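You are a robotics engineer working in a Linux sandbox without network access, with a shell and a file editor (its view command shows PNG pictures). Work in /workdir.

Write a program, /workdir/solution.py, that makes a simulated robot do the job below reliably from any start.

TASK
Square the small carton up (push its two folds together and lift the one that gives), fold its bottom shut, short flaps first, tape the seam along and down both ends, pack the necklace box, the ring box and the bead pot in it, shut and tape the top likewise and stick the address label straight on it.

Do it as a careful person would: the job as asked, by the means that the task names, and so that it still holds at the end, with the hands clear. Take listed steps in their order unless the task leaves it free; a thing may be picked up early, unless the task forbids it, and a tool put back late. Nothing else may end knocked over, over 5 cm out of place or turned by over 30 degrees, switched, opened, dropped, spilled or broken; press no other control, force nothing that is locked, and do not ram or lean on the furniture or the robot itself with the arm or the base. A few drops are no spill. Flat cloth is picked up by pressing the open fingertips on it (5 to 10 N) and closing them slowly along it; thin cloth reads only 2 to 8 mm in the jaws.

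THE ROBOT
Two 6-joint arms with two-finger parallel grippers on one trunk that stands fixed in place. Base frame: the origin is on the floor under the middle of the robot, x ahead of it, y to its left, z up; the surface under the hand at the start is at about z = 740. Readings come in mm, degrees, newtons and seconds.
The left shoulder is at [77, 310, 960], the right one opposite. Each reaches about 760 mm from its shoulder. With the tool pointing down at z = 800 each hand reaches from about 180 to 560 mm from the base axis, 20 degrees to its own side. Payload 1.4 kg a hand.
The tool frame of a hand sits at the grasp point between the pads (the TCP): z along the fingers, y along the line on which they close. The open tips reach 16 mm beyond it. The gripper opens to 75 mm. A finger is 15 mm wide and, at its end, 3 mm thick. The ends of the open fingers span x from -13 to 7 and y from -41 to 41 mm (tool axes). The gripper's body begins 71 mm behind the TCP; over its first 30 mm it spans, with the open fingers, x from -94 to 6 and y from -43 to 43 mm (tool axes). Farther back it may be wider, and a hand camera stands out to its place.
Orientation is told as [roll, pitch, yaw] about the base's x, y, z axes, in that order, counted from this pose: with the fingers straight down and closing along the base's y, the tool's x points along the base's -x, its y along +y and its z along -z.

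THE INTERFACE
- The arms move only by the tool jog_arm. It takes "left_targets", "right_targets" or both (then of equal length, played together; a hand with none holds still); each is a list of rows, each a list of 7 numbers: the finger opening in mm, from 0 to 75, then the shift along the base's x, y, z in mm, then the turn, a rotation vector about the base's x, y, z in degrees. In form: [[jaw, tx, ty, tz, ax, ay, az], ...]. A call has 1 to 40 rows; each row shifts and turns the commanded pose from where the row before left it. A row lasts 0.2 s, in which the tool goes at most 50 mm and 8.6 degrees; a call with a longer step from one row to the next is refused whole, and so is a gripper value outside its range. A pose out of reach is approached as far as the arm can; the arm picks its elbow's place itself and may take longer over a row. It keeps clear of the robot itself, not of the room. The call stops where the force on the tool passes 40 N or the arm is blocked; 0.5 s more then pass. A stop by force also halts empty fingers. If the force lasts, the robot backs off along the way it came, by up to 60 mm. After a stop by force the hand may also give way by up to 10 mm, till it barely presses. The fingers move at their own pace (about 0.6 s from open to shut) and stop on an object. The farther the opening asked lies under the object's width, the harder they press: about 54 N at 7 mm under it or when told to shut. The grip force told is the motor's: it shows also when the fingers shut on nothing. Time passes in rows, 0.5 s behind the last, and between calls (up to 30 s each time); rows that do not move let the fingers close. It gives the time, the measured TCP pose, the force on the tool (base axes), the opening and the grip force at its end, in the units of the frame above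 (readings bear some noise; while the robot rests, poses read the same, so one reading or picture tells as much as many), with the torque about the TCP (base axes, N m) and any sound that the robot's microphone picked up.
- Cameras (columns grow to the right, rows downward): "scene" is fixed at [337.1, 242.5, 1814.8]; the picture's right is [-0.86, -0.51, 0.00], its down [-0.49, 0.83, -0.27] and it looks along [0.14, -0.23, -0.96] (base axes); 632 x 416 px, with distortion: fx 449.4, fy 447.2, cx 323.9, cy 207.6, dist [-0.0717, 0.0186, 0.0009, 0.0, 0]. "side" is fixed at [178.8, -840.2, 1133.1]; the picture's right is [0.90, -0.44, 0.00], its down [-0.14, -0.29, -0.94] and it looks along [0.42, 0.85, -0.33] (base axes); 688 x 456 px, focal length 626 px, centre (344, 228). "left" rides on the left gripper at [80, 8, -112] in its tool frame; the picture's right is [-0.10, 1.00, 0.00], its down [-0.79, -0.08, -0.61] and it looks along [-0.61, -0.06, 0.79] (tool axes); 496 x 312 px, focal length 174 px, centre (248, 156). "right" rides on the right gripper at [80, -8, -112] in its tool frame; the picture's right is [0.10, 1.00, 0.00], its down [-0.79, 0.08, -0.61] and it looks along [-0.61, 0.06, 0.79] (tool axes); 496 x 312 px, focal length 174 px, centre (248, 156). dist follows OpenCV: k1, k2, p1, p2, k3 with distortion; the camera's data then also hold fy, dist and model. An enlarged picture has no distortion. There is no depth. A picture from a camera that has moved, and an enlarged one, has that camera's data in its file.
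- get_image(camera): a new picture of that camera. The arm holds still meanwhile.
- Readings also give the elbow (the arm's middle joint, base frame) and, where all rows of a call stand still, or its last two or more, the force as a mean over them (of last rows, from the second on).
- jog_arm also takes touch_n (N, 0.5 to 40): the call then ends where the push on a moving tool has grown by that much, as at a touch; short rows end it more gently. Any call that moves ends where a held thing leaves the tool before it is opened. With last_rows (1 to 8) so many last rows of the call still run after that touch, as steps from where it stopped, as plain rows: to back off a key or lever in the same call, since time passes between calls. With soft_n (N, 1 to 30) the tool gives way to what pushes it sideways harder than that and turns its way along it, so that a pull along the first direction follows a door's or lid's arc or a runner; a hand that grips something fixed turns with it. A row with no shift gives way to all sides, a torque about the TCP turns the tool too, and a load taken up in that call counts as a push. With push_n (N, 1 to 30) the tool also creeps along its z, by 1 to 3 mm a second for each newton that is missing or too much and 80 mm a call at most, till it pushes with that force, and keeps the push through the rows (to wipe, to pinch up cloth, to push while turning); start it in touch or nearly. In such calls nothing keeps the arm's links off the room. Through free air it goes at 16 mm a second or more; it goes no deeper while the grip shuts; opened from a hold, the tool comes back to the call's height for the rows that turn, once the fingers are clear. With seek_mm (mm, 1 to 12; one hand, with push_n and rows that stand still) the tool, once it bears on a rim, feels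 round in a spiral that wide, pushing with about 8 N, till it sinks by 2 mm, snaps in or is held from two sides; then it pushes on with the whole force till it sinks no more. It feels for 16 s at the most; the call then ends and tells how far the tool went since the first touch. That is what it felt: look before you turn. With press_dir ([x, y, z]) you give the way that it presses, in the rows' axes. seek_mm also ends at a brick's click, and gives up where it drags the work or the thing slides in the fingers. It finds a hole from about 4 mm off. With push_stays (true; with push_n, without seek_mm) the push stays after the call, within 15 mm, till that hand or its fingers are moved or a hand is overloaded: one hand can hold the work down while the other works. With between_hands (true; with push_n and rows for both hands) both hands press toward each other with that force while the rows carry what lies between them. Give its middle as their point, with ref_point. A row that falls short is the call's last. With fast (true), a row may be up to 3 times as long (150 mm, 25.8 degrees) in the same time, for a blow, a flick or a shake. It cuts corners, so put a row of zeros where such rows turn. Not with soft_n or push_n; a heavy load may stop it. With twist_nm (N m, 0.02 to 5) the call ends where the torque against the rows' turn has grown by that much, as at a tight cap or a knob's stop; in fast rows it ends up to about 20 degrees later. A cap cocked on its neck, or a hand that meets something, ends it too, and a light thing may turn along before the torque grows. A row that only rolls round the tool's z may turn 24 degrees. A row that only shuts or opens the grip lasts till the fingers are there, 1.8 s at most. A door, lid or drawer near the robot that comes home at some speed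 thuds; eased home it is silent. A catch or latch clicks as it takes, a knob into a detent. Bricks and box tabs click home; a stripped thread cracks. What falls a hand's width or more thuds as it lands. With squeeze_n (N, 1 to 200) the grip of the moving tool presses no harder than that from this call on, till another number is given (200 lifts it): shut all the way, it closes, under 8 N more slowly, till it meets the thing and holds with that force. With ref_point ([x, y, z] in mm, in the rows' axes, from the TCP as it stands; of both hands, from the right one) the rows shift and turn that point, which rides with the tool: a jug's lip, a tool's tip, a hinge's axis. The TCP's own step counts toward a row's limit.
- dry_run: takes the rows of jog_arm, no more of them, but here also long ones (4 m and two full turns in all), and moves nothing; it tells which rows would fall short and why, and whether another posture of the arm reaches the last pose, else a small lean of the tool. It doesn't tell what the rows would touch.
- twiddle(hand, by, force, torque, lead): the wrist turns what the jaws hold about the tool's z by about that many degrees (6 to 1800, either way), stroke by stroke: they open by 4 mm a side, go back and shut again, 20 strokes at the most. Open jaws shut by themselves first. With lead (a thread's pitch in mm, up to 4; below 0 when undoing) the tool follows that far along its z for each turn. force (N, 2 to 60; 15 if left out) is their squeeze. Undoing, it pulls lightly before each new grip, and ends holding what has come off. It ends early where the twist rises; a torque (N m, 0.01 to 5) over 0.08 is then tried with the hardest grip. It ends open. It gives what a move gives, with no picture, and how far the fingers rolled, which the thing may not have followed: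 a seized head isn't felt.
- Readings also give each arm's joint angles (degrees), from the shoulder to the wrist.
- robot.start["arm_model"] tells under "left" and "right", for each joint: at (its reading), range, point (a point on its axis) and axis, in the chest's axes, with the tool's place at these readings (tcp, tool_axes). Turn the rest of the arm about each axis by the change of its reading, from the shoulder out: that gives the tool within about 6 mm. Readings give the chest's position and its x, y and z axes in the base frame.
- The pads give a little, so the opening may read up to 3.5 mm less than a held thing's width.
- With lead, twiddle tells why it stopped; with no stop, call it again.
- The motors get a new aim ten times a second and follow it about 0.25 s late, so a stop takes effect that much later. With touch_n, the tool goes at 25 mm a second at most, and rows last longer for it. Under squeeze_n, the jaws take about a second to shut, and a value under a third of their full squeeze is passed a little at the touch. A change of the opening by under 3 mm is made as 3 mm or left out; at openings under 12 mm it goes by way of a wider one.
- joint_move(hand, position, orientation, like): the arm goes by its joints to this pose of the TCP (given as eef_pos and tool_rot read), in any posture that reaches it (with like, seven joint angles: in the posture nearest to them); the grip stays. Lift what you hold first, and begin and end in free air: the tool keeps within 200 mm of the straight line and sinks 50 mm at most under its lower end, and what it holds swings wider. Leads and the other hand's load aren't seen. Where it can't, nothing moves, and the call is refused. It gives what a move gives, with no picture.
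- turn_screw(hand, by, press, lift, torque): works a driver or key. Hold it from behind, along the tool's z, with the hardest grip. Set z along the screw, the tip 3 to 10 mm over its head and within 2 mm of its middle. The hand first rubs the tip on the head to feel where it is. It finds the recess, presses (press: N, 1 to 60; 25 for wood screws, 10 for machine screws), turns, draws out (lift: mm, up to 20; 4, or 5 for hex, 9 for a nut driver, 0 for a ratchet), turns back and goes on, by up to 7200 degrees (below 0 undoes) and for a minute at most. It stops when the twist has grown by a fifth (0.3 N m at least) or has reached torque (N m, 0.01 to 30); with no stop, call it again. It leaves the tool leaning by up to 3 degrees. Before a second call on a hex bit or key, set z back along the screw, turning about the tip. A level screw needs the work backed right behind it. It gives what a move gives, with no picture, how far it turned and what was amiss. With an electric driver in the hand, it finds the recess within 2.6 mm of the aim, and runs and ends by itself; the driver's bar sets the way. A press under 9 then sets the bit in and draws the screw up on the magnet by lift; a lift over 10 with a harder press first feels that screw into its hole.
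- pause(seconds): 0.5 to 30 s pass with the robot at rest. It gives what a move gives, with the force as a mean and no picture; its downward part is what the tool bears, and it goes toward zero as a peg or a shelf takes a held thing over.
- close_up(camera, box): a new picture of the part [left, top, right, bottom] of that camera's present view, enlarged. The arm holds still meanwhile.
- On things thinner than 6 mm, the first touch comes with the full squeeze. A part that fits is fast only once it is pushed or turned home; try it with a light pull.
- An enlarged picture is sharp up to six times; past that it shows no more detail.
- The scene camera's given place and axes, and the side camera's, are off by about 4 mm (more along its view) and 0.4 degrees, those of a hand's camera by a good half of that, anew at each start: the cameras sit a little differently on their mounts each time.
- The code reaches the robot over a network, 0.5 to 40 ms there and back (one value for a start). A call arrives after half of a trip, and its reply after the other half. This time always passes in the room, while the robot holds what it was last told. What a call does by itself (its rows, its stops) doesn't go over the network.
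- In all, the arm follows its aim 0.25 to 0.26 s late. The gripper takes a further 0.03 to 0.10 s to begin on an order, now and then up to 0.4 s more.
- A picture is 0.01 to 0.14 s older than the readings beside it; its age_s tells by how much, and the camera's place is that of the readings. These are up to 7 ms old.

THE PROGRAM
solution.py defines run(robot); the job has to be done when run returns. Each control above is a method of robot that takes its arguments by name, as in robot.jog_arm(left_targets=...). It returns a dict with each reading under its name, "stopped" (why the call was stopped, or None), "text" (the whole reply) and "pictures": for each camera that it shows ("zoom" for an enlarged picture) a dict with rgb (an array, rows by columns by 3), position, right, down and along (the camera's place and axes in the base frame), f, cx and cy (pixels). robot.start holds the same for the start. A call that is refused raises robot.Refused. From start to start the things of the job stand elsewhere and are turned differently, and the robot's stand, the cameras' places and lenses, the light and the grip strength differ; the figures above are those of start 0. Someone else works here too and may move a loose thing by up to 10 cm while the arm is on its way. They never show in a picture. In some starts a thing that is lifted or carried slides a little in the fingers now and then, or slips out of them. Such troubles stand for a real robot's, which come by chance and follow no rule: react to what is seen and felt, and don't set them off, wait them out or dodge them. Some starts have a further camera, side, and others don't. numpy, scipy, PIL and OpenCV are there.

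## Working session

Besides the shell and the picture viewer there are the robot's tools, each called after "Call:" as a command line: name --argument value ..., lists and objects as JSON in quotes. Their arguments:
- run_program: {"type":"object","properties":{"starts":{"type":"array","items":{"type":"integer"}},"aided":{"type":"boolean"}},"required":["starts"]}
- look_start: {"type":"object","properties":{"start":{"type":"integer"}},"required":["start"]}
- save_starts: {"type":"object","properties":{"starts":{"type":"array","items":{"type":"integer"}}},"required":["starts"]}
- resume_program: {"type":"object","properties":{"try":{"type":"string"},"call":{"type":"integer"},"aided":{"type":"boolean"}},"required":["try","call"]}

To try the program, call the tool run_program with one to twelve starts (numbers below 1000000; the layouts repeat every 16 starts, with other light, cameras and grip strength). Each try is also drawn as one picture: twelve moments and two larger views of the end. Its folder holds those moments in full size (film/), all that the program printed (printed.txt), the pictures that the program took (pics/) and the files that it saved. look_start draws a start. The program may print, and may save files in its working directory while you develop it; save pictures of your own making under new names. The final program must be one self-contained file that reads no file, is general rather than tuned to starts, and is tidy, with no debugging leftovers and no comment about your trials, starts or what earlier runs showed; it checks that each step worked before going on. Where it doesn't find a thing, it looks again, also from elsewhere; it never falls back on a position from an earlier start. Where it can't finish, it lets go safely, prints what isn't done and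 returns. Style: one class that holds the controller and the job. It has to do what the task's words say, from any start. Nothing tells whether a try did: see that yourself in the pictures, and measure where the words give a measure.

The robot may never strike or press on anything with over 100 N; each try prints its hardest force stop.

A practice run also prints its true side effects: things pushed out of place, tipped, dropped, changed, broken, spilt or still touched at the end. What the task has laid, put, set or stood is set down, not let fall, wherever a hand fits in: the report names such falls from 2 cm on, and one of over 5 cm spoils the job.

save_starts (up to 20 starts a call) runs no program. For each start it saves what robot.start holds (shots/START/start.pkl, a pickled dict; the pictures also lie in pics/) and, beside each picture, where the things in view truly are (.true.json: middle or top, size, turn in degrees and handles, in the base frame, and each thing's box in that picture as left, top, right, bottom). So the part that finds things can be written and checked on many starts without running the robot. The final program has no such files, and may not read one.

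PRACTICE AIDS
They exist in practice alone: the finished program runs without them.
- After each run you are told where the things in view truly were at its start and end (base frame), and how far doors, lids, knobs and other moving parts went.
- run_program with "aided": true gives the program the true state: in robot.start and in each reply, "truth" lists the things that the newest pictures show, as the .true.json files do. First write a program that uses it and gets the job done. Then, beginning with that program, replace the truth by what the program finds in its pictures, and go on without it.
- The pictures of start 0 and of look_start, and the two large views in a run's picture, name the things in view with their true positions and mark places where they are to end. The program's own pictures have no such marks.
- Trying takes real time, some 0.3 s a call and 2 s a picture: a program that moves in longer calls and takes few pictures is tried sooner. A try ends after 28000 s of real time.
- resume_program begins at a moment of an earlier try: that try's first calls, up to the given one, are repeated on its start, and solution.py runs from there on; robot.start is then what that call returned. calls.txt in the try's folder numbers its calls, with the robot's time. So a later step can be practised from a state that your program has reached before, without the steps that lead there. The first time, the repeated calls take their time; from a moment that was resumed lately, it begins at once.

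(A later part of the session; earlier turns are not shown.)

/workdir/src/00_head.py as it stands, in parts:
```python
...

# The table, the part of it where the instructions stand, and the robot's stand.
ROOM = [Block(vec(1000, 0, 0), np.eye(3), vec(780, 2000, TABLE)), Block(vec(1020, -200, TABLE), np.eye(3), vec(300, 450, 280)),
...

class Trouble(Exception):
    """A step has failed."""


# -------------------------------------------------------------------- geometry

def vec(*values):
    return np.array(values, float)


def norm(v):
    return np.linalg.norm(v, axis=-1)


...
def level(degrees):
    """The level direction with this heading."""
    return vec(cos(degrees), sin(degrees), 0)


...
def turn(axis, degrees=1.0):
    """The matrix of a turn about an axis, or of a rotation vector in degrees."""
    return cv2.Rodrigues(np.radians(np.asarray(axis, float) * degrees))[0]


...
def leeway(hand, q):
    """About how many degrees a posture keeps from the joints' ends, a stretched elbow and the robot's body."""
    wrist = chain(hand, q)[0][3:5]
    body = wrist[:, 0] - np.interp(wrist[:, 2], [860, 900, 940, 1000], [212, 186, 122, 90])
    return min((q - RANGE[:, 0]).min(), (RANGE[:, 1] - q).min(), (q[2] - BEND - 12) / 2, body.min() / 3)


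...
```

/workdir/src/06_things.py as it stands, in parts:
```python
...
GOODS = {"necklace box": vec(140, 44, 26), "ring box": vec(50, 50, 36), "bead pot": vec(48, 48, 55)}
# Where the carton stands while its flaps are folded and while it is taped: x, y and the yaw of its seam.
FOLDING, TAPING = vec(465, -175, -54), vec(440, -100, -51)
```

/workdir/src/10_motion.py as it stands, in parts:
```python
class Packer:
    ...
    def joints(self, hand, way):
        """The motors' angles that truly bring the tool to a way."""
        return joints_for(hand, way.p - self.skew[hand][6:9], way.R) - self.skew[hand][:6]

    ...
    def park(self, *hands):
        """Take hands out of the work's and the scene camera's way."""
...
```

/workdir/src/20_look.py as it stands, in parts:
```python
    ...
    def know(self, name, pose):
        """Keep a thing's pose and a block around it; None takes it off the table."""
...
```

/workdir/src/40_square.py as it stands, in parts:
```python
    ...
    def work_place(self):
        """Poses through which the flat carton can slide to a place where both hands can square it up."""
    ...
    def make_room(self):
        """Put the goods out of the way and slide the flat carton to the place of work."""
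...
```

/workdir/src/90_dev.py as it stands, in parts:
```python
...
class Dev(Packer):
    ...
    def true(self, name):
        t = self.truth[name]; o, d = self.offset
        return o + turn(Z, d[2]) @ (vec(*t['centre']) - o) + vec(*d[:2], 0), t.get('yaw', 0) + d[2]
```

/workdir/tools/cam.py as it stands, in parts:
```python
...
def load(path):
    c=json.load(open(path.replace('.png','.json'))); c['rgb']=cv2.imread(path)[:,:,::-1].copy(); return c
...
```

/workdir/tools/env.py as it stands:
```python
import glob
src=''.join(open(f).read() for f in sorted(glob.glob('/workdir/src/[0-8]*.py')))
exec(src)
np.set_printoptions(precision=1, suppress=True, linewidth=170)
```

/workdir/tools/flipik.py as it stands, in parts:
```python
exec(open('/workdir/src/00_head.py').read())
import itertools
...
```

```bash
cd /workdir && cat dev/t0.py dev/t1.py dev/t2.py dev/t3.py
```

```text
def square(c):
    t=c.truth['small carton']; o=vec(*t['centre'][:2],740); Q=turn(Z,t['yaw']+90); ex=-Q@Y
    RL=lambda lean:Q@turn(Y,-10)@turn(X,-lean)@DOWN; RR=lambda over:Q@turn(Y,-15)@turn(X,-5-over)@DOWN
    a=o-ex*115; b=o+ex*255
    c.move(touch(a+Z*100,RL(38)),touch(b+Z*100,RR(0)))
    c.move(touch(a+Z*8,RL(38)),touch(b+Z*8,RR(0)),speed=100)
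    c.move(touch(a,RL(38),push=-5*Z),touch(b,RR(0),push=-2*Z),speed=25)
    a=o-ex*101+Z; b=o+ex*243
    c.move(touch(a,RL(38),push=ex*8-Z*5),touch(b,RR(0),push=-ex*8-Z),speed=30)
    def arc(th,F,V=0):
        d=ex*(204+140*cos(th))+Z*(140*sin(th)-3); u=unit(d)
        return touch(a,RL(np.interp(th,[60,105],[38,48])),push=u*F-Z*(6+F*.1)),touch(a+d,RR(min(th,100)*.05),push=-u*F-Z*V)
    c.move(*arc(11,9),speed=40); d0=np.linalg.norm(c.tip('left')-c.tip('right'))
    c.move(*arc(11,26),speed=60,rest=2)
    c.move(*zip(*[arc(*w) for w in ((14,18),(22,11),(40,8))]),speed=60,rest=1); log('shortened',d0-np.linalg.norm(c.tip('left')-c.tip('right')))
    c.move(*zip(*[arc(*w) for w in ((60,4),(75,2),(90,2),(70,1),(50,0),(28,0))]),speed=100)
    RN=Q@turn(Y,-15)@turn(X,35)@DOWN
    def notch(th,H,V,off=NONE): return touch(o+ex*(48+140*cos(th))+Z*(8+140*sin(th))+off,RN,45,-ex*H-Z*V,at=vec(0,22,16))
    B=o+ex*(103+140*cos(33))+Z*(5+140*sin(33)); over=lambda k:touch(B-RN[:,2]*k,RN,70)
    c.move(right=[c.shifted('right',ex*30),over(40)],speed=150); log('rest',c.wall(o))
    c.move(right=over(-20),speed=80)
    c.move(touch(a,RL(38),push=ex*4-Z*6),[notch(*w) for w in ((33,1,0),(45,2,0),(65,2,1),(80,2,3),(92,2,6))],speed=80)
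    c.move([c.slack('left'),touch(a-RL(38)[:,2]*220,RL(38))])
    c.move(right=[notch(*w) for w in ((105,1,6),(120,0,5),(131,0,6))],speed=80,rest=2)
    c.peek('side',o+ex*50+Z*50,350); log(135,c.ang()); c.show(hands=['right'])
    c.move(right=[notch(120,0,1),notch(105,0,0),notch(90,0,0,ex*3),notch(80,0,0,Z*6+ex*10),notch(80,0,0,Z*50+ex*40)],speed=60)
    c.peek('side',o+ex*50+Z*50,350); log('free',c.ang())
def slide(c,goal,yaw1):
    t=c.truth['small carton']; o=vec(*t['centre'][:2],740); yaw0=t['yaw']
    def ways(s,gap,h,F,V):
        yaw=yaw0+(yaw1-yaw0)*s; ex=vec(cos(yaw),sin(yaw),0); f=np.cross(Z,ex); p=o+(vec(*goal,740)-o)*s+ex*70
        u,half=(ex,174) if yaw0<-45 else (-f,126); Q=turn(Z,heading(u)+90)@turn(Y,-15)
        return touch(p-u*(half+gap)+Z*h,Q@turn(X,-8)@DOWN,0,u*F-Z*V),touch(p+u*(half+gap)+Z*h,Q@turn(X,8)@DOWN,0,-u*F-Z*V)
    c.move(*ways(0,14,90,0,0)); c.move(*ways(0,14,8,0,0),speed=100); c.move(*ways(0,14,0,0,4),speed=25); c.move(*ways(0,0,0,6,4),speed=40); c.show('held')
    c.move(*zip(*[ways(s,0,0,6,3) for s in (.25,.5,.75,1)]),speed=80,rest=1); c.show('slid'); c.move(*zip(ways(1,0,1,0,0),ways(1,20,5,0,0),ways(1,20,60,0,0)),speed=80)
    c.peek('side',vec(*goal,740),400); log(c.ang())
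def flip(c,o,ex,h0,h1,goal,yaw1,sense=1):
    """turn by 90 about the seam; sense 1: the top goes away from the robot"""
    yaw0=heading(ex)
    def ways(a,centre,gap,F):
        yaw=yaw0+(yaw1-yaw0)*a/90; ex=vec(cos(yaw),sin(yaw),0); f=np.cross(Z,ex); ax=-ex
        p=48+a if sense>0 else 138-a
        z=cos(65)*(turn(ax,p)@f)+sin(65)*ex
        RR=turn(ax,-20)@turn(f,38)@np.column_stack([-f,ax,-Z])
        return touch(centre-ex*(103.5+gap),axes(z,-ex),60,ex*F,at=vec(-7,0,16)),touch(centre+ex*(103.5+gap)+Z*6,RR,0,-ex*F,at=vec(3,3,16))
    c0=vec(*o[:2],740+h0); c1=vec(*goal[:2],740+h1)
    L,R=ways(0,c0+Z*120,40,0); c.move(c.swing('left',L),c.swing('right',R))
    c.move(*zip(ways(0,c0,25,0),ways(0,c0,8,0)),speed=120); c.move(*ways(0,c0,0,7),speed=30,rest=1); c.show('held'); c.peek('side',c0,400); log(c.ang())
    def at(a):
        p=c0+(c1-c0)*a/90; p[2]=740+h0*cos(a)+h1*sin(a)+16; return ways(a,p,0,7)
    for a in (0,7,15,30,45,60,75,90):
        c.move(*at(a),speed=60); c.peek('side',c0+Z*30,400); log(a,c.ang()[:70]); c.show()
        if c.truth['small carton']['centre'][2]<745 and a>5: return
    c.move(*ways(90,c1-Z*2,0,7),speed=30); c.move(*zip(ways(90,c1,0,0),ways(90,c1,15,0)),speed=60); c.move(*zip(ways(90,c1,40,0),ways(90,c1+Z*140,60,0)),speed=150); c.peek('side',c0,400); log('set',c.ang())
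def stand(c,o,ex,goal,yaw1):
    """lying on its side -> on its far flaps"""
    yaw0=heading(ex)
    def way(a,centre,jaw,back=0):
        yaw=yaw0+(yaw1-yaw0)*min(a,90)/90; ex=vec(cos(yaw),sin(yaw),0); f=np.cross(Z,ex); T=turn(-ex,a)
        return touch(centre+T@(-f*(102+back)+Z*(72+back*.25)-ex*20),turn(-ex,a+15)@axes(cos(60)*f+sin(60)*ex,f),jaw,at=vec(0,0,12))
    c0=vec(*o[:2],740+73); c1=vec(*goal,740+122.5)
    c.move(c.swing('left',way(0,c0+Z*90,50,50)),c.swing('right',touch(vec(330,-380,980),turn(Y,-20)@DOWN)))
    c.move([way(0,c0,50,45),way(0,c0,50)],speed=100,rest=1); c.show('at',['left']); c.peek('side',c0,400)
    c.move(way(0,c0,0),rest=4); c.show('shut',['left']); c.peek('side',c0,400); log(c.ang())
    def at(a):
        p=c0+(c1-c0)*a/90; p[2]=740+73*cos(a)+122.5*sin(a)+np.interp(a,[0,20,90],[10,25,25]); return way(a,p,0)
    for aa in ((0,15,30,45),(60,75,90)):
        c.move([at(a) for a in aa],speed=120); c.peek('side',c0+Z*50,400); log(aa[-1],c.ang()); c.show('',['left'])
    c.move(way(90,c1,0),speed=30,rest=2); c.peek('side',c0+Z*50,400); log('down',c.ang())
    c.move(way(90,c1,50),rest=2); c.move([way(90,c1,50,60),way(90,c1,50,100)]); c.peek('side',c0+Z*50,400); log('free',c.ang())
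def stand(c,o,ex,goal,yaw1):
    """lying on its side -> on its far flaps; keeps the pinch"""
    yaw0=heading(ex)
    def way(a,centre,jaw,back=0):
        yaw=yaw0+(yaw1-yaw0)*min(a,90)/90; ex=vec(cos(yaw),sin(yaw),0); f=np.cross(Z,ex); T=turn(-ex,a)
        return touch(centre+T@(-f*(102+back)+Z*(72+back*.1)-ex*20),turn(-ex,a+15*(1-a/90))@axes(cos(60)*f+sin(60)*ex,f),jaw,at=vec(0,0,12))
    c0=vec(*o[:2],740+73); c1=vec(*goal,740+122.5)
    c.move(c.swing('left',way(0,c0+Z*90,50,50)),c.swing('right',touch(vec(330,-380,980),turn(Y,-20)@DOWN)))
    c.move([way(0,c0,50,45),way(0,c0,50)],speed=100,rest=1)
    c.move(way(0,c0,0),rest=4); c.show('shut',['left'])
    def at(a):
        p=c0+(c1-c0)*a/90; p[2]=740+73*cos(a)+122.5*sin(a)+np.interp(a,[0,20,90],[10,25,20]); return way(a,p,0)
    c.move([at(a) for a in range(0,91,15)],speed=120)
    c.move(way(90,c1,0)._replace(force=-4*Z),speed=30,rest=2); c.peek('side',c0+Z*50,400); log('down',c.ang()); c.show('',['left'])
def hinges(c,end='bottom'):
    T=c.truth; PL,PR=(vec(*T[f'small carton {s} {end} flap']['pivot']) for s in ('left','right')); ex=unit((PR-PL)*vec(1,1,0)); return PL,PR,ex,np.cross(Z,ex)
def top(c,end='bottom'):
    PL,PR,ex,f=hinges(c,end); return (PL+PR)/2+Z*7,ex,f
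def longs(c,o,ex,f,steps=((0,1),(10,5),(20,7.5),(30,7.5),(45,6),(60,5),(75,5))):
    RL=axes(turn(ex,-18)@(-Z*cos(40)+ex*sin(40)),-ex); RR=axes(turn(ex,35)@-Z,-ex)
    def ways(a,r=54,F=0,up=0):
        out=[]
        for s,R in ((-1,RL),(1,RR)):
            d=s*f*sin(a)+Z*cos(a); n=s*f*cos(a)-Z*sin(a)
            out.append(touch(o-Z*3.5-s*f*70+d*r-n*6+Z*up-s*ex*-max(0,a-45)*.5,R,0,n*F))
        return out
    L,R=ways(-18,55,0,50); c.move(c.swing('left',L),c.swing('right',R)); c.move(*ways(-18,55),speed=100,rest=1); c.show('at')
    for a,F in steps:
        c.move(*ways(a,55,F),speed=40,rest=1); c.peek('side' if a!=45 else 'scene',o,400); log(a,c.ang()[:-20],-vec(*c.read['right_ft_force']))
    c.move(*zip(*[ways(a,55,0) for a in (60,40,20)]),speed=60); c.move(*ways(10,55,0,40)); c.peek('side',o,400); log('free',c.ang())
def hold(c,o,ex,f,at=-55,V=12):
    R=axes(-Z*cos(35)+ex*sin(35),-ex); w=lambda h,jaw,F=0:touch(o+ex*at+Z*h,R,jaw,-Z*F)
    c.move(c.swing('left',w(70,75)),c.swing('right',touch(vec(380,-450,920),turn(Y,-20)@DOWN,50)))
    c.move([w(40,75),w(20,75,6),w(12,50,8),w(0,40,V)],speed=40,rest=2); c.peek('side',o,400); log('held',c.ang()); c.show('',['left'])
def grip(beta,flip,X):
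    z=vec(sin(beta),cos(beta),0); y=-Z if flip else Z
    return vec(X,8,35),np.column_stack([np.cross(y,z),y,z])
def gun_axes(sx,e):
    Xg=sx*cos(e)-Z*sin(e); Yg=np.cross(Z,sx); return np.column_stack([Xg,Yg,np.cross(Xg,Yg)])
def gun_rest(t):
    Q=turn(Z,t['yaw']); return vec(*t['centre'])+Q@vec(142,-52,0),np.column_stack([Q@X,-Z,Q@Y])
def gun_way(g,roller,G,push=NONE,W=4.7,jaw=0):
    p=roller+G@g[0]; return Way(p,G@g[1],jaw,push+W*Z,(np.cross(roller-p,push)+np.cross(roller+G@vec(-130,0,45)-p,W*Z))/1000)
def take_gun(c):
    c.pic('right'); o,G=gun_rest(c.truth['red tape gun']); g=grip(10,0,-195); w=lambda h,jaw,W=0,G=G,o=o:gun_way(g,o+Z*h,G,W=W,jaw=jaw)
    c.move(right=c.swing('right',w(70,55))); c.move(right=w(-2,55),speed=100); c.move(right=w(-2,0),rest=4); c.move(right=w(22,0,4.7),speed=50)
    G2=turn(Z,35)@G; o2=o+G@g[0]-G2@g[0]; c.move(right=w(22,0,4.7,G2,o2)); c.move(right=w(0,0,2,G2,o2),speed=30); c.move(right=w(0,55,0,G2,o2),rest=3); c.move(right=w(80,55,0,G2,o2))
    c.pic('right'); o,G=gun_rest(c.truth['red tape gun']); g=grip(15,1,-190); w=lambda h,jaw,W=0:gun_way(g,o+Z*h,G,W=W,jaw=jaw)
    c.move(right=c.swing('right',w(80,55))); c.move(right=w(-3,55),speed=100); c.move(right=w(-3,0),rest=4); c.show('grip',['right'])
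    c.pic('right'); o,G=gun_rest(c.truth['red tape gun']); p,R=c.pose('right'); g=(G.T@(p-o),G.T@R); log('g',g[0],turn_vector(g[1]@grip(15,1,0)[1].T))
    c.move(right=gun_way(g,o+Z*120,G),speed=100); return g
def longs(c,o,ex,f):
    RH=axes(turn(ex,33)@-Z,-f); hold=lambda h:touch(o-f*12+Z*h,RH,75)
    def pinch(s,a,jaw,V=0,back=0,M=0):
        T=turn(ex,s*a); z=-Z*cos(72)+ex*sin(72); R=T@axes(z,-Z)
        w=touch(o-Z*3.5+s*f*70+T@(Z*54+s*f*2-z*back)-ex*82,R,jaw,-Z*V,at=vec(0,0,12)); return w._replace(torque=w.torque+s*ex*M)
    c.move(c.swing('left',pinch(1,0,45,0,60)),c.swing('right',hold(110))); c.move(pinch(1,0,45),hold(-10),speed=100,rest=1); c.peek('scene',o,400); log('at',c.ang()[:-20]); c.show()
    c.move(pinch(1,0,0),rest=3); c.move(pinch(1,0,0,7),speed=40)
    c.move([pinch(1,a,0,7,0,M) for a,M in ((15,.3),(30,.15),(45,0))],speed=60,spin=30,rest=1); c.peek('side',o,400); log(45,c.ang()[:-20]); c.show()
    c.move(right=[touch(o-f*30+Z*110,RH,75),touch(vec(380,-450,1000),turn(Y,-20)@DOWN,50)])
    c.move([pinch(1,a,0,5) for a in (60,84)],speed=60,spin=30,rest=2); c.peek('side',o,400); log(80,c.ang()[:-20]); c.show('',['left'])
    c.move([pinch(1,60,0,3),pinch(1,42,0,0)]); c.move(pinch(1,42,40),rest=1); c.move(pinch(1,42,40,0,45)); c.peek('scene',o,400); log('free',c.ang()[:-20])
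    c.move([pinch(-1,0,45,0,45),pinch(-1,0,45)],speed=120,rest=1); c.move(pinch(-1,0,0),rest=3); c.move(pinch(-1,0,0,7),speed=40)
    c.move([pinch(-1,a,0,V,0,M) for a,V,M in ((15,7,.3),(30,7,.15),(45,7,0),(60,5,0),(84,5,0))],speed=60,spin=30,rest=2); c.peek('side',o,400); log(80,c.ang()[:-20]); c.show('',['left'])
    c.move([pinch(-1,60,0,3),pinch(-1,42,0,0)]); c.move(pinch(-1,42,30),rest=1); c.move(pinch(-1,42,30,0,45)); c.peek('scene',o,400); log('free',c.ang()[:-20])
class Tape:
    def __init__(s,c,g,o,ex): s.c,s.g,s.o,s.ex,s.f=c,g,o,ex,np.cross(Z,ex); s.seen=set(c.truth)
    def at(t,s,e,F,gap=0,drag=0,side=0):
        """s: path length from the right edge (below 0: down the first wall)"""
        arc=19; o,ex,f=t.o,t.ex,t.f
        if s<0: P,n=o+ex*103.5+Z*s,ex
        elif s<arc: P,n=o+ex*103.5,ex*cos(90*s/arc)+Z*sin(90*s/arc)
        elif s<arc+207: P,n=o+ex*(103.5-s+arc),Z
        elif s<2*arc+207: a=90*(s-arc-207)/arc; P,n=o-ex*103.5,Z*cos(a)-ex*sin(a)
        else: P,n=o-ex*103.5-Z*(s-2*arc-207),-ex
        return gun_way(t.g,P+n*(12+gap)+f*side,gun_axes(ex,e),-n*F+np.cross(n,f)*drag)
    def go(t,tag,ways,left=None,cam='side',**kw):
        c,g,o,ex,f=t.c,t.g,t.o,t.ex,t.f
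        ok=c.move(left,ways,**{'speed':40,'rest':1,**kw}); p,R=c.pose('right'); G=R@g[1].T; d=p-G@g[0]-o; F=-vec(*c.read['right_ft_force'])-Z*4.7
        if cam: c.peek(cam,o+ex*(d@ex)*.6,260)
        log(tag,ok,f'roller al={d@ex:.0f} f={d@f:.0f} z={d[2]:.0f} e={np.degrees(np.arctan2(-G[2,0],G[:,0]@ex)):.0f} F={F@ex:.1f},{F@f:.1f},{F[2]:.1f}',c.ang()[:-26] if cam else '')
        for k in set(c.truth)-t.seen: log('   NEW',c.truth[k])
def park_gun(c,g,centre=(549,-513),yaw=40):
    o,G=gun_rest({'centre':[*centre,769],'yaw':yaw}); w=lambda h,jaw=0,W=4.7:gun_way(g,o+Z*h,G,W=W,jaw=jaw)
    c.move(right=c.swing('right',w(120))); c.move(right=w(15),speed=100); c.move(right=w(0,0,2),speed=25,rest=1); c.move(right=w(0,55,0),rest=3); c.move(right=w(90,55,0))
def flip(c,o,ex,goal,yaw1):
    yaw0=heading(ex); H=(105,73.5,70)
    def place(s):
        yaw=yaw0+(yaw1-yaw0)*min(s,1); return o+(goal-o)*min(s,1),vec(cos(yaw),sin(yaw),0)
    def ways(k,a,up,gap,F,gapR=None):
        p,ex=place(k+a/90); f=np.cross(Z,ex); p=vec(p[0],p[1],740+H[k]*cos(a)+H[k+1]*sin(a)+up)
        z=cos(63)*(turn(-ex,48+a)@f)+sin(63)*ex; RR=turn(ex,50)@turn(f,30)@np.column_stack([-f,-ex,-Z])
        return touch(p-ex*(103.5+gap),axes(z,-ex),56,ex*F,at=vec(-7,0,16)),touch(p+ex*(103.5+(gap if gapR is None else gapR)),RR,0,-ex*F,at=vec(0,3,16))
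    L,R=ways(0,0,110,40,0); c.move(c.swing('left',L),c.swing('right',R))
    for k in (0,1):
        c.move(*zip(ways(k,0,0,30,0),ways(k,0,0,8,0)),speed=120); c.move(*ways(k,0,0,0,7),speed=30,rest=1); c.show('held'); c.peek('side',goal,400); log(c.ang()[:60])
        c.move(*ways(k,0,14,0,7),speed=50)
        for aa in ((15,30,45),(60,75,90)):
            c.move(*zip(*[ways(k,a,14,0,7) for a in aa]),speed=80,spin=30); c.peek('side',goal+Z*30,400); log(aa[-1],c.ang()[:60]); c.show()
        c.move(*ways(k,90,-3,0,7),speed=30,rest=1); c.move(*zip(ways(k,90,0,0,0),ways(k,90,0,30,0)),speed=60); c.peek('side',goal,400); log('set',c.ang())
    c.move(*ways(1,90,140,60,0),speed=150)
def flip(c,o,ex,goal,yaw1):
    yaw0=heading(ex)
    def ways(s,a,up,gap,F):
        yaw=yaw0+(yaw1-yaw0)*s; p=o+(goal-o)*s; ex=vec(cos(yaw),sin(yaw),0); f=np.cross(Z,ex); p=vec(p[0],p[1],740+110*cos(a)+73.5*sin(a)+up)
        lean=np.interp(yaw,[-72,-55,-45],[48,36,28]); tilt=np.interp(yaw,[-72,-50],[42,56])
        z=cos(63)*(turn(-ex,48+a)@f)+sin(63)*ex; RR=turn(ex,tilt)@turn(f,lean)@np.column_stack([-f,-ex,-Z])
        return touch(p-ex*(103.5+gap),axes(z,-ex),56,ex*F,at=vec(-7,0,16)),touch(p+ex*(103.5+gap),RR,0,-ex*F,at=vec(0,3,16))
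    L,R=ways(0,0,90,30,0); c.move(c.swing('left',L),c.swing('right',R))
    c.move(*zip(ways(0,0,0,20,0),ways(0,0,0,8,0)),speed=120); c.move(*ways(0,0,0,0,4),speed=30,rest=1); c.show('held'); c.peek('side',goal,400); log(c.ang()[:60])
    c.move(*zip(*[ways(s,0,2,0,4) for s in (.25,.5,.75,1)]),speed=60,rest=1); c.move(*ways(1,0,0,6,0),speed=60); c.move(*ways(1,0,0,0,8),speed=40,rest=1);  c.show('held'); c.peek('side',goal,400); log(c.ang()[:60])
    c.move(*ways(1,0,14,0,8),speed=50)
    for aa in ((15,30,45),(60,75,90)):
        c.move(*zip(*[ways(1,a,14,0,8) for a in aa]),speed=80,spin=30); c.peek('side',goal+Z*30,400); log(aa[-1],c.ang()[:60]); c.show()
    c.move(*ways(1,90,-3,0,8),speed=30,rest=1); c.move(*zip(ways(1,90,0,0,0),ways(1,90,0,30,0)),speed=60); c.peek('side',goal,400); log('set',c.ang())
    c.move(*ways(1,90,140,50,0),speed=150)
def stand(c,o,ex,goal,yaw1,h1=122.5):
    yaw0=heading(ex)
    def way(a,centre,jaw,back=0):
        yaw=yaw0+(yaw1-yaw0)*min(a,90)/90; ex=vec(cos(yaw),sin(yaw),0); f=np.cross(Z,ex); T=turn(-ex,a)
        return touch(centre+T@(-f*(102+back)+Z*(72+back*.1)-ex*20),turn(-ex,a+15*(1-a/90))@axes(cos(60)*f+sin(60)*ex,f),jaw,at=vec(0,0,12))
    c0=vec(*o[:2],740+73); c1=vec(*goal,740+h1)
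    c.move(c.swing('left',way(0,c0+Z*90,50,50)),c.swing('right',touch(vec(330,-380,980),turn(Y,-20)@DOWN)))
    c.move([way(0,c0,50,45),way(0,c0,50)],speed=100,rest=1)
    c.move(way(0,c0,0),rest=4); c.show('shut',['left'])
    def at(a):
        p=c0+(c1-c0)*a/90; p[2]=740+73*cos(a)+h1*sin(a)+np.interp(a,[0,20,90],[10,25,20]); return way(a,p,0)
    c.move([at(a) for a in range(0,91,15)],speed=120); c.peek('side',c0+Z*50,400); log('air',c.ang()[:60])
    c.move(way(90,c1,0)._replace(force=-2*Z),speed=30,rest=2); c.peek('side',c0+Z*50,400); log('down',c.ang()); c.show('',['left'])
    c.move(way(90,c1,50),rest=2); c.move(c.shifted('left',Z*70))
def roll(c,p,ex,lift,goal,yaw1,h1,lean,F=5):
    """p: the axle's middle"""
    yaw0=heading(ex)
    def ways(s,h,gap,F):
        yaw=yaw0+(yaw1-yaw0)*s; q=p+(vec(*goal,0)-p)*s; ex=vec(cos(yaw),sin(yaw),0); f=np.cross(Z,ex); q[2]=740+h
        RL=axes(vec(cos(-62),sin(-62),0)*cos(42)-Z*sin(42),-Z); RR=turn(ex,55)@turn(f,min(lean,-yaw-15))@np.column_stack([-f,-ex,-Z])
        return touch(q-ex*(103.5+gap),RL,0,ex*F,at=vec(-7,0,16)),touch(q+ex*(103.5+gap),RR,0,-ex*F,at=vec(0,3,16))
    h0=p[2]-740
    if np.linalg.norm(c.tip('left')-p)>200:
        L,R=ways(0,h0+70,15,0); c.move(c.swing('left',L),c.swing('right',R))
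    c.move(*zip(ways(0,h0,20,0),ways(0,h0,8,0)),speed=120); c.move(*ways(0,h0,0,F),speed=30,rest=1); c.show('held'); c.peek('side',p,400); log(c.ang()[:60])
    c.move(*ways(.3,(h0+lift)/2,0,F),speed=40); c.peek('side',p,400); log('half',c.ang()[:60])
    c.move(*ways(1,lift,0,F),speed=40,rest=4); c.peek('side',p,400); log('up',c.ang()[:60])
    c.move(*ways(1,h1-3,0,F),speed=30,rest=1); c.move(*zip(ways(1,h1,0,0),ways(1,h1,20,0)),speed=60); c.peek('side',p,400); log('set',c.ang())
    return ways
def chuck(p,yaw,gap,F,lean=40):
    ex=vec(cos(yaw),sin(yaw),0); f=np.cross(Z,ex); lean=min(lean,np.interp(yaw,[-70,-52,-30],[46,35,15])); hd=min(yaw,-58)
    RL=axes(vec(cos(hd),sin(hd),0)*cos(35)-Z*sin(35),-f); RR=turn(ex,np.interp(yaw,[-70,-50],[45,55]))@turn(f,lean)@np.column_stack([-f,-ex,-Z])
    return touch(p-ex*(103.5+gap),RL,0,ex*F,at=vec(0,3,16)),touch(p+ex*(103.5+gap),RR,0,-ex*F,at=vec(0,3,16))
def carry(c,p,yaw,q,yaw1,F=5,**kw):
    c.move(*zip(*[chuck(p+(q-p)*s,yaw+(yaw1-yaw)*s,0,F) for s in (.25,.5,.75,1)]),**{'speed':50,**kw})
def seize(c,p,yaw,F=5):
    c.move(*zip(chuck(p,yaw,18,0),chuck(p,yaw,8,0)),speed=120); c.move(*chuck(p,yaw,0,F),speed=30,rest=1)
def unhand(c,p,yaw): c.move(*zip(chuck(p,yaw,0,0),chuck(p,yaw,18,0)),speed=60)
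def roll(c,p,yaw,lift,q,yaw1):
    seize(c,p,yaw); c.show('held'); c.peek('side',p,400); log(c.ang()[:60]); m=(p+q)/2; m[2]=740+lift
    carry(c,p,yaw,m,yaw,speed=40,rest=4); c.peek('side',p,400); log('up',c.ang()[:60]); c.show()
    carry(c,m,yaw,vec(*q[:2],m[2]-20),yaw1); c.move(*chuck(q-Z*3,yaw1,0,5),speed=30,rest=1); c.show(); unhand(c,q,yaw1); c.peek('side',p,400); log('set',c.ang()[:60])
def roll(c,o,yaw,F=8):
    f=vec(-sin(yaw),cos(yaw),0); at=lambda s,h:vec(*(o+f*s)[:2],740+h)
    seize(c,at(-38,128),yaw,F); c.show('held')
    c.move(*zip(*[chuck(at(s,h),yaw,0,F) for s,h in ((-38,160),(-38,177),(-15,168),(10,152),(28,132),(40,110))]),speed=50,rest=1); c.show('down'); c.peek('side',o,400); log(c.ang()[:60])
    unhand(c,at(40,111),yaw); c.move(*chuck(at(40,190),yaw,25,0))
def grasp_axes(x,tilt=0,lean=0):
    """camera side towards the level direction x; tilt>0: the hand leans away from the camera's side"""
    R=axes(-Z,x); return turn(R[:,0],lean)@turn(R[:,1],tilt)@R
def best_grip(hand,P,yaws,tilts=(0,-10,-20,-30,-40,10,20,30,40)):
    best=None
    for yaw in yaws:
        for t in tilts:
            R=grasp_axes(vec(cos(yaw),sin(yaw),0),t); s=min(joints_for(hand,touch(P+Z*h,R).p,R)[1] for h in (0,80)); sc=min(s,15)-abs(t)*.1
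            if best is None or sc>best[0]: best=(sc,yaw,t,R)
    return best
def relay(c,name,spot,yaw1):
    c.pic('scene'); t=c.truth[name]; h=t['size'][2]; P=vec(*t['centre'][:2],740+max(6,h-22)); step={'necklace box':180,'ring box':90,'bead pot':15}[name]
    sc,yaw,tilt,R=best_grip('left',P,t['yaw']+np.arange(0,360,step)); log(name,P,sc,yaw,tilt)
    c.move(c.swing('left',touch(P+Z*110,R,75))); c.move(touch(P,R,75),speed=100,rest=1); c.move(touch(P,R,0),rest=5,squeeze_n=15); c.show('grip',['left'])
    Q=vec(*spot,P[2]); sc,y2,_,R2=best_grip('left',Q,yaw1+np.arange(0,360,step),[tilt]); log(sc,y2)
    c.move(touch(P+Z*70,R)); c.move(c.swing('left',touch(Q+Z*70,R2))+[touch(Q+Z*8,R2)]); c.move(touch(Q-Z,R2),speed=30,rest=1); c.move(touch(Q,R2,75),rest=3); c.move(touch(Q+Z*110,R2,75))
    c.move(c.swing('left',touch(vec(330,330,930),turn(Y,-20)@DOWN,75)))
def put_in(c,name,o,ex,al,ff,tilt,lean,depth,sign,off):
    f=np.cross(Z,ex); c.pic('scene'); t=c.truth[name]; log(t['centre'],t['yaw']); h=t['size'][2]; w=t['size'][1]; P=vec(*t['centre'][:2],740+h-depth); step={'necklace box':180,'ring box':90,'bead pot':15}[name]
    yaw=-55+(t['yaw']+55+step/2)%step-step/2; R=grasp_axes(vec(cos(yaw),sin(yaw),0),tilt); high=vec(330,-20,P[2]+180); P=P-vec(cos(yaw),sin(yaw),0)*off
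    c.move(right=c.swing('right',touch(high,R,75))); c.move(right=[touch(P+Z*70,R,75),touch(P,R,75)],speed=120,rest=1); c.move(right=touch(P,R,0),rest=5,squeeze_n=15); c.show('grip',['right'])
    Q=vec(*o[:2],P[2]+8)+ex*(al-sign*off)+f*ff; R2=grasp_axes(sign*ex,tilt,sign*lean); up=unit(Z+turn(ex,lean)@Z)
    c.move(right=[touch(P+Z*70,R),touch(high,R)]); c.move(right=c.swing('right',touch(Q+up*190,R2)))
    c.move(right=touch(Q+up*60,R2),speed=60); c.peek('side',o+Z*60,400); c.show('in',['right']); c.move(right=touch(Q+Z*2,R2),speed=40,rest=1); c.show('down',['right']); c.peek('scene',o+Z*60,400); log(c.ang())
    c.move(right=touch(Q+Z*2,R2,w+14),rest=3); c.move(right=touch(Q+up*190,R2,w+14),speed=100); c.pic('right'); log(c.ang()); t=c.truth[name]; d=vec(*t['centre'])-o; log(name,d@ex,d@f,t['centre'][2],t['yaw'],t['tilt'])
    c.move(right=c.swing('right',touch(vec(330,-330,980),turn(Y,-20)@DOWN,75)))
def shorts(c,end,limit):
    PL,PR,ex,f=hinges(c,end); o=(PL+PR)/2
    def ways(a,r=58,F=0,up=0):
        out=[]
        for P,s,lean,tilt,off in ((PL,1,30,20,-14),(PR,-1,3,32,14)):
            R=axes(turn(ex,tilt)@(-Z*cos(lean)+s*ex*sin(lean)),-f); k=np.sign(R[:,1]@ex*-s)
            d=s*ex*sin(a)+Z*cos(a); n=s*ex*cos(a)-Z*sin(a)
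            out.append(touch(P+d*r-n*3+f*off+Z*up,R,36,n*F,at=vec(0,18*k,16)))
        return out
    L,R=ways(-15,55,0,60); c.move(c.swing('left',L),c.swing('right',R)); c.move(*ways(-15,58),speed=100,rest=1)
    c.move(*zip(*[ways(a,58,F) for a,F in ((0,1),(10,3.5),(20,5.5),(30,6),(45,6),(60,6),(75,6),(90,6),(105,5),(limit-10,5),(limit,6))]),speed=40,rest=1); c.peek('scene',o,400); log(c.ang()); c.show()
    c.move(*zip(*[ways(a,55,0) for a in (120,100,80,60,40)]),speed=60); c.move(*ways(30,55,0,50)); c.peek('side',o,400); log('free',c.ang())
def retake(c):
    c.pic('right'); o,G=gun_rest(c.truth['red tape gun']); g=grip(15,1,-190); w=lambda h,jaw,W=0:gun_way(g,o+Z*h,G,W=W,jaw=jaw)
    c.move(right=c.swing('right',w(80,55))); c.move(right=w(-3,55),speed=100); c.move(right=w(-3,0),rest=4,squeeze_n=200); c.show('grip',['right'])
    c.pic('right'); o,G=gun_rest(c.truth['red tape gun']); p,R=c.pose('right'); g=(G.T@(p-o),G.T@R); log('g',g[0],turn_vector(g[1]@grip(15,1,0)[1].T))
    c.move(right=gun_way(g,o+Z*120,G),speed=100); return g
def seam(c,g,o,ex):
    f=np.cross(Z,ex); t=Tape(c,g,o,ex); at,go=t.at,t.go
    R=axes(-Z*cos(38)+ex*sin(38),-ex); w=lambda al,h,jaw,F=0,H=0:touch(o+ex*al+Z*h,R,jaw,-Z*F+ex*H); A=10
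    c.move(c.swing('left',w(A,70,75))); c.move([w(A,40,75),w(A,20,75,6),w(A,12,50,8),w(A,0,40,13)],speed=50,rest=2); c.show('held',['left'])
    c.move(right=c.shifted('right',Z*100)); go('high',c.swing('right',at(-55,88,0,60)._replace(p=at(-55,88,0,60).p+Z*110)),speed=200,cam=None)
    go('near',at(-55,88,0,40),speed=150,cam='side')
    go('touch',[at(-55,88,0,6),at(-55,88,0)],speed=25,cam=None)
    go('press',[at(-55,88,5)],w(A,0,40,13,3),speed=60,cam=None)
    go('5N',[at(-15,88,5,0,2)])
    def roller():
        p,R=c.pose('right'); G=R@g[1].T; d=p-G@g[0]-o; return d@ex,d@f,d[2]
    for s,F in ((-8,4),(-2,3),(4,2.5),(8,2.5),(12,2.5),(16,2.5),(20,2.5)):
        c.move(w(A,0,40,13,F*.6),gun_way(g,o+ex*115.5+Z*s,gun_axes(ex,88),-ex*F+Z*2),speed=40,rest=1); log(s,np.array(roller()))
        if roller()[0]<105: break
    go('top',[at(24,88,7,0,2),at(48,88,8,0,2)],w(A,0,40,13,1))
    RL=axes(turn(Z,-30)@(-Z*cos(48)+ex*sin(48)),-Z); u=lambda h,F=0,H=0,out=0:touch(o+ex*10+f*(52+out)+Z*h,RL,0,-Z*F+ex*H)
    c.move([w(A,0,40),w(A,25,40),u(25,out=50)],speed=100)
    go('mid',[at(120,65,8,0,2),at(175,50,8,0,2)],cam='scene')
    c.move([u(25),u(5),u(0,11)],speed=40,rest=1)
    go('e',[at(175,36,6,0,1.5)],cam=None)
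    for s in range(181,260,5):
        go(s,[gun_way(g,o+ex*(122.5-s)+Z*12,gun_axes(ex,36),-Z*(6 if roller()[0]>-92 else 4.5)-ex*1.5)],cam=None)
        if roller()[2]<4: break
    wall=lambda z,F,e=36,drag=1.5:gun_way(g,o-ex*115.5+Z*z,gun_axes(ex,e),ex*F-Z*drag)
    go('in',[wall(-16,1.5)],cam=None); go('push',[wall(-18,6.5)],cam=None); go('down',[wall(-55,6.5)],cam='side')
    for e in (45,55): go(e,[wall(-55,5,e)],cam=None)
    go('off',[wall(-55,0,55,0),at(297,55,0,30)],cam=None)
    c.move(c.slack('left')); c.move(c.shifted('left',Z*40+f*40)); c.move(c.swing('left',touch(vec(420,200,950),turn(Y,-20)@DOWN,50)))
    c.move(right=c.shifted('right',Z*130)); c.move(right=c.swing('right',gun_way(g,vec(600,-420,960),gun_axes(vec(.9,-.44,0),30))))
```

```bash
cd /workdir && python3 - <<'E'
s=open('src/00_head.py').read()
a=s.index("# The table, the part of it where the instructions"); b=s.index("class Trouble")
room=s[a:b]
s=s[:a]+"\n"+s[b:]
s=s.replace("\n\n\n\nclass Trouble","\n\n\nclass Trouble")
open('src/00_head.py','w').write(s)
t=open('src/06_things.py').read()
t=t.replace("# Where the carton stands while",room.strip()+"\n# Where the carton stands while")
open('src/06_things.py','w').write(t)
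E
sed -n 28,42p src/00_head.py; tail -8 src/06_things.py; python3 -c "exec(open('tools/env.py').read())"; cat tools/data.py; ls shots/0 shots/0/pics; python3 -c "
import json;d=json.load(open('shots/0/pics/000_scene.true.json'));
for t in (d if isinstance(d,list) else d['things']): print(t)" | cut -c1-250
```

```text
STIFF = np.array([80.0, 80.0, 80.0, 10.0, 10.0, 10.0])
# How far an arm may differ from its readings: six joint zeros, its base's place and its camera's place.
SKEW_SPREAD = np.array([0.7, 0.4, 0.5, 2.5, 1.5, 3.0, 15, 12, 4, 2.5, 2.5, 2.5])

# Where a hand is wanted: TCP, tool axes, opening, and the force and the torque about the TCP that it exerts.
Way = namedtuple("Way", "p R jaw force torque")
# A block: its middle, its axes and half of its size.
Block = namedtuple("Block", "p R half")
# A picture: the camera, three colour maps (logarithms, 0 on the table top) and where the robot hides nothing.
View = namedtuple("View", "p R f centre red yellow light free")


class Trouble(Exception):
    """A step has failed."""

GOODS = {"necklace box": vec(140, 44, 26), "ring box": vec(50, 50, 36), "bead pot": vec(48, 48, 55)}
# The table, the part of it where the instructions stand, and the robot's stand.
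ROOM = [Block(vec(1000, 0, 0), np.eye(3), vec(780, 2000, TABLE)), Block(vec(1020, -200, TABLE), np.eye(3), vec(300, 450, 280)),
        Block(vec(0, 0, 460), np.eye(3), vec(110, 400, 480))]
# Where the carton stands while its flaps are folded and while it is taped: x, y and the yaw of its seam.
FOLDING, TAPING = vec(465, -175, -54), vec(440, -100, -51)


exec(open('/workdir/tools/env.py').read())
import pickle
def dataset(run):
    T,raw,fr,scene=pickle.load(open(f'/workdir/runs/{run}/hc.pkl','rb'))
    c=Packer(type('R',(),{'start':dict(raw[0][3],pictures={'scene':scene})}))
    def view(k): tag,cam,pic,read=raw[k]; c.read.update(read); return c.view(cam,pic)
    return c,T,raw,fr,view
RUNS=[f'072_start{s}' for s in (17,19,22,24,27,30)]
def sheet(ims,cols,scale,name='view/a.png'):
    h,w=ims[0].shape[:2]; ims=[cv2.resize(i,(int(w*scale),int(h*scale)),interpolation=cv2.INTER_AREA) for i in ims]; ims+=[ims[0]*0]*(-len(ims)%cols)
    cv2.imwrite('/workdir/'+name,np.vstack([np.hstack(ims[i:i+cols]) for i in range(0,len(ims),cols)]))
def outline(im,m,col=(0,255,0)):
    cv2.drawContours(im,cv2.findContours((m>.5).astype(np.uint8),cv2.RETR_LIST,cv2.CHAIN_APPROX_NONE)[0],-1,col,1); return im
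shots/0:
pics
start.pkl

shots/0/pics:
000_left.json
000_left.png
000_left.true.json
000_right.json
000_right.png
000_right.true.json
000_scene.json
000_scene.png
000_scene.true.json
000_side.json
000_side.png
000_side.true.json
{'name': 'small carton', 'centre': [552.0, -164.0, 742.0], 'size': [200.0, 101.0, 4.0], 'yaw': -96.0, 'tilt': 0, 'foot_top_z': [740.0, 743.0], 'box': [294, 146, 360, 189]}
{'name': 'necklace box', 'centre': [378.0, 56.0, 753.0], 'size': [140.0, 44.0, 26.0], 'yaw': 81.0, 'tilt': 0, 'foot_top_z': [740.0, 766.0], 'box': [325, 224, 377, 282]}
{'name': 'small carton inside', 'top': [508.0, -159.0, 813.0], 'size': [188.0, 128.0], 'yaw': -96.0}
{'name': 'ring box', 'centre': [292.0, 49.0, 758.0], 'size': [50.0, 50.0, 36.0], 'yaw': 53.0, 'tilt': 0, 'foot_top_z': [740.0, 776.0], 'box': [370, 253, 400, 282]}
{'name': 'bead pot', 'centre': [315.0, 266.0, 767.0], 'size': [48.0, 48.0, 55.0], 'yaw': 86.0, 'tilt': 0, 'foot_top_z': [740.0, 795.0], 'box': [318, 334, 340, 357]}
{'name': 'address label', 'centre': [554.0, 98.0, 815.0], 'size': [60.0, 90.0, 0.0], 'yaw': -69.0, 'tilt': 0, 'foot_top_z': [814.0, 816.0], 'box': [255, 210, 299, 241]}
{'name': 'small carton back bottom flap', 'centre': [451.0, -294.0, 751.0], 'handles': [[420.0, -323.0, 751.0]], 'moves': 'turns', 'axis': [-0.11, -0.99, 0.0], 'pivot': [486.0, -298.0, 751.0], 'now': 0.0, 'shut_open': [90.0, 0.0], 'box': [360, 119, 4
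{'name': 'small carton front bottom flap', 'centre': [466.0, -155.0, 742.0], 'handles': [[443.0, -120.0, 742.0]], 'moves': 'turns', 'axis': [0.11, 0.99, 0.0], 'pivot': [502.0, -159.0, 742.0], 'now': 0.0, 'shut_open': [90.0, 0.0], 'box': [329, 145, 39
{'name': 'small carton left bottom flap', 'centre': [473.0, -125.0, 748.0], 'handles': [[444.0, -145.0, 749.0]], 'moves': 'turns', 'axis': [-0.11, -0.99, 0.03], 'pivot': [509.0, -129.0, 748.0], 'now': 0.0, 'shut_open': [90.0, 0.0], 'box': [326, 146, 
{'name': 'small carton right bottom flap', 'centre': [452.0, -324.0, 744.0], 'handles': [[427.0, -299.0, 743.0]], 'moves': 'turns', 'axis': [0.11, 0.99, -0.03], 'pivot': [487.0, -328.0, 744.0], 'now': -0.0, 'shut_open': [90.0, 0.0]}
{'name': 'small carton back wall', 'centre': [537.0, -303.0, 751.0], 'moves': 'turns', 'axis': [-0.99, 0.11, 0.0], 'pivot': [526.0, -403.0, 749.0], 'now': 178.0, 'shut_open': [90.0, 0.0], 'box': [327, 82, 388, 146]}
{'name': 'small carton left wall', 'centre': [555.0, -134.0, 748.0], 'moves': 'turns', 'axis': [-0.99, 0.11, 0.0], 'pivot': [548.0, -204.0, 749.0], 'now': 2.0, 'shut_open': [90.0, 0.0], 'box': [296, 125, 358, 187]}
{'name': 'small carton right wall', 'centre': [533.0, -333.0, 744.0], 'moves': 'turns', 'axis': [-0.99, 0.11, 0.0], 'pivot': [541.0, -264.0, 743.0], 'now': 2.0, 'shut_open': [90.0, 0.0]}
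{'name': 'small carton back top flap', 'centre': [623.0, -313.0, 751.0], 'handles': [[650.0, -316.0, 751.0]], 'moves': 'turns', 'axis': [0.11, 0.99, 0.0], 'pivot': [587.0, -309.0, 751.0], 'now': 0.0, 'shut_open': [90.0, 0.0], 'box': [307, 57, 365, 12
{'name': 'small carton front top flap', 'centre': [638.0, -174.0, 742.0], 'handles': [[665.0, -177.0, 742.0]], 'moves': 'turns', 'axis': [-0.11, -0.99, 0.0], 'pivot': [602.0, -170.0, 742.0], 'now': 0.0, 'shut_open': [90.0, 0.0], 'box': [274, 110, 327
{'name': 'small carton left top flap', 'centre': [637.0, -143.0, 748.0], 'handles': [[664.0, -146.0, 748.0]], 'moves': 'turns', 'axis': [0.11, 0.99, -0.03], 'pivot': [602.0, -139.0, 748.0], 'now': 0.0, 'shut_open': [90.0, 0.0], 'box': [275, 112, 328,
```

```bash
cd /workdir && cat > tools/fake.py <<'E'
exec(open('/workdir/tools/env.py').read())
import pickle, json, time
class FakeRobot:
    def __init__(s,n):
        s.start=pickle.load(open(f'/workdir/shots/{n}/start.pkl','rb')); s.r={k:v for k,v in s.start.items() if k!='pictures'}; s.n=0; s.rows=0
    def jog_arm(s,left_targets=None,right_targets=None,**kw):
        s.n+=1
        for h,rows in (('left',left_targets),('right',right_targets)):
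            if rows is None: continue
            assert 1<=len(rows)<=40
            p=np.array(s.r[h+'_eef_pos'],float); R=Rotation.from_euler('xyz',s.r[h+'_tool_rot'],degrees=True).as_matrix()
            for r in rows:
                assert norm(vec(*r[1:4]))<=50 and norm(vec(*r[4:]))<=8.6 and 0<=r[0]<=75,r
                p=p+r[1:4]; R=turn(r[4:])@R
            s.r[h+'_eef_pos']=p; s.r[h+'_tool_rot']=Rotation.from_matrix(R).as_euler('xyz',degrees=True); s.r[h+'_width']=max(rows[-1][0],getattr(s,'thick',0))
        s.rows+=len(left_targets or right_targets)
        return dict(s.r,text='',stopped=None)
class Fake(Packer):
    def __init__(s,n):
        super().__init__(FakeRobot(n)); d=json.load(open(f'/workdir/shots/{n}/pics/000_scene.true.json')); s.T={t['name']:t for t in (d if isinstance(d,list) else d['things'])}
        for cam in ('side','left','right'):
            try: d=json.load(open(f'/workdir/shots/{n}/pics/000_{cam}.true.json'))
            except Exception: continue
            for t in (d if isinstance(d,list) else d['things']): s.T.setdefault(t['name'],t)
        s.top=np.array([[250,-800],[1000,-800],[1000,560],[250,560]],np.float32)
        P=lambda k:(*s.T[k]['centre'][:2],s.T[k]['yaw'])
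        for k,name in (('red tape gun','tape gun'),('small carton','flat carton'),*[(g,g) for g in GOODS]):
            if k in s.T: s.know(name,P(k))
            else: print('   missing',k)
        x,y,yaw=P('address label'); s.label=(x,y,yaw); s.know('feeder',(*(vec(x,y,0)-38*level(yaw-90))[:2],yaw)); s.gun_home=s.poses.get('tape gun'); s.least=99
    def look(s,c): return None
    def overview(s,*a): return None
    def locate(s,name,views,guess,*a,**k): return vec(*guess),0.05
    def measure_flat(s): pass
    def pick(s,hand,name,plan):
        s.robot.thick=GOODS[name][1]-1; r=super().pick(hand,name,plan); s.robot.thick=0; return r
    def move(s,left=None,right=None,**kw):
        for h,ws in (('left',left),('right',right)):
            for w in ([] if ws is None else [ws] if isinstance(ws,Way) else ws):
                q=s.joints(h,w); sl=leeway(h,q); s.least=min(s.least,sl)
                if sl<1.5: print(f'   IK',h,w.p,q,round(sl,1))
        return super().move(left,right,**kw)
E
cat > dev/p1.py <<'E'
exec(open('/workdir/tools/fake.py').read())
import sys
for n in map(int,sys.argv[1:]):
    c=Fake(n); t=time.process_time(); before=dict(c.poses)
    try:
        c.park('left','right'); p=c.work_place(); t1=time.process_time()-t; c.make_room()
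        print(n,p[0],'->',p[-1],{k:c.poses[k][:2] for k in GOODS if norm(c.poses[k]-before[k])>1},'calls',c.robot.n,'cpu',round(t1,1),round(time.process_time()-t,1),'least',round(c.least,1))
    except Trouble as e: print(n,'TROUBLE',e,c.poses['flat carton'])
E
(timeout 550 python3 dev/p1.py 0 1 2 3 4 5 6 7 > /tmp/a.txt 2>&1 &  timeout 550 python3 dev/p1.py 8 9 11 12 13 14 15 > /tmp/b.txt 2>&1; wait); cat /tmp/a.txt /tmp/b.txt | cut -c1-220
```

```text
   missing red tape gun
0 [ 552. -164.  -96.] -> [ 440. -150.  -80.] {'necklace box': array([400., 140.]), 'ring box': array([300., 180.])} calls 33 cpu 0.3 3.5 least 5.4
   missing red tape gun
1 [ 483. -184.  -76.] -> [ 440. -150.  -80.] {'ring box': array([480., 140.]), 'bead pot': array([380., 120.])} calls 33 cpu 0.3 5.2 least 10.3
   missing red tape gun
2 [ 438. -122.  -90.] -> [ 438. -122.  -90.] {'necklace box': array([500., 140.])} calls 14 cpu 0.3 1.0 least 11.5
   missing red tape gun
3 [ 449. -176.   13.] -> [ 440. -150.  -80.] {'necklace box': array([460., 160.]), 'ring box': array([300., 180.])} calls 49 cpu 0.3 5.0 least 3.9
4 [ 475. -249.    0.] -> [ 440. -150.  -80.] {'necklace box': array([340., 120.]), 'ring box': array([380., 200.])} calls 41 cpu 0.2 3.3 least 8.7
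   missing red tape gun
5 [419. -54. -90.] -> [ 440. -150.  -80.] {} calls 10 cpu 0.3 0.9 least 5.7
   missing red tape gun
6 [381. -57. -58.] -> [ 440. -150.  -80.] {'ring box': array([540., 120.]), 'bead pot': array([340., 120.])} calls 33 cpu 0.2 3.6 least 6.9
   missing red tape gun
7 [447. -38.   1.] -> [ 440. -150.  -80.] {} calls 18 cpu 0.2 1.6 least 6.3
   missing red tape gun
   missing small carton
Traceback (most recent call last):
  File "/workdir/dev/p1.py", line 6, in <module>
    c.park('left','right'); p=c.work_place(); t1=time.process_time()-t; c.make_room()
                              ~~~~~~~~~~~~^^
  File "<string>", line 924, in work_place
KeyError: 'flat carton'
```

```bash
cd /workdir && ls runs | tr '\n' ' '; ls runs/073_start24; grep -l "tape gun" shots/*/pics/*.true.json | tr '\n' ' '; ls dev | tr '\n' ' '; ls ck
```

```text
002_start3 003_start4 004_start4 005_start13 006_start15 007_start2 008_start2 009_start2 010_start2 011_start13 012_start2 013_start2 014_start2 015_start15 016_start15 017_start15 018_start15 019_start2 020_start2 021_start2 022_start2 023_start15 023_start2 023_start5 024_start2 025_start2 026_start2 027_start2 028_start2 029_start2 030_start2 031_start2 032_start2 033_start2 034_start2 035_start2 036_start2 037_start2 038_start2 039_start2 040_start2 041_start2 042_start2 043_start2 044_start2 045_start2 046_start2 047_start2 048_start2 049_start2 050_start2 051_start2 052_start2 053_start2 054_start2 055_start2 056_start2 057_start2 058_start2 059_start2 060_start2 061_start2 062_start2 063_start2 064_start2 065_start2 066_start2 067_start2 068_start2 069_start2 070_start0 070_start3 070_start4 070_start8 071_start0 071_start4 071_start8 072_start17 072_start19 072_start22 072_start24 072_start27 072_start30 073_start24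 073_start27 074_start19 074_start27 074_start30 calls.txt
film
film.png
log.txt
pics
printed.txt
solution.py
shots/11/pics/000_left.true.json shots/11/pics/000_right.true.json shots/11/pics/000_scene.true.json shots/11/pics/000_side.true.json shots/15/pics/000_left.true.json shots/15/pics/000_right.true.json shots/15/pics/000_scene.true.json shots/15/pics/000_side.true.json shots/4/pics/000_left.true.json shots/4/pics/000_right.true.json shots/4/pics/000_scene.true.json shots/4/pics/000_side.true.json shots/9/pics/000_left.true.json shots/9/pics/000_right.true.json shots/9/pics/000_scene.true.json shots/9/pics/000_side.true.json base.py e1.py e10.py e11.py e12.py e13.py e14.py e15.py e16.py e17.py e18.py e19.py e2.py e20.py e21.py e22.py e23.py e24.py e25.py e26.py e27.py e28.py e29.py e3.py e30.py e31.py e32.py e33.py e34.py e4.py e5.py e6.py e7.py e8.py e9.py gun.py p1.py t0.py t1.py t2.py t3.py cal24.pkl
cal27.pkl
down4.pkl
end3.pkl
end4.pkl
gun15.pkl
gun2.pkl
held2.pkl
held3.pkl
long2.pkl
lying.pkl
mid4.pkl
near2.pkl
over5.pkl
packed.pkl
parked.pkl
short2.pkl
side3.pkl
sq2.pkl
straight.pkl
tape2.pkl
taped.pkl
tlong.pkl
tshort.pkl
up2.pkl
upright.pkl
w110.pkl
wall3.pkl
```

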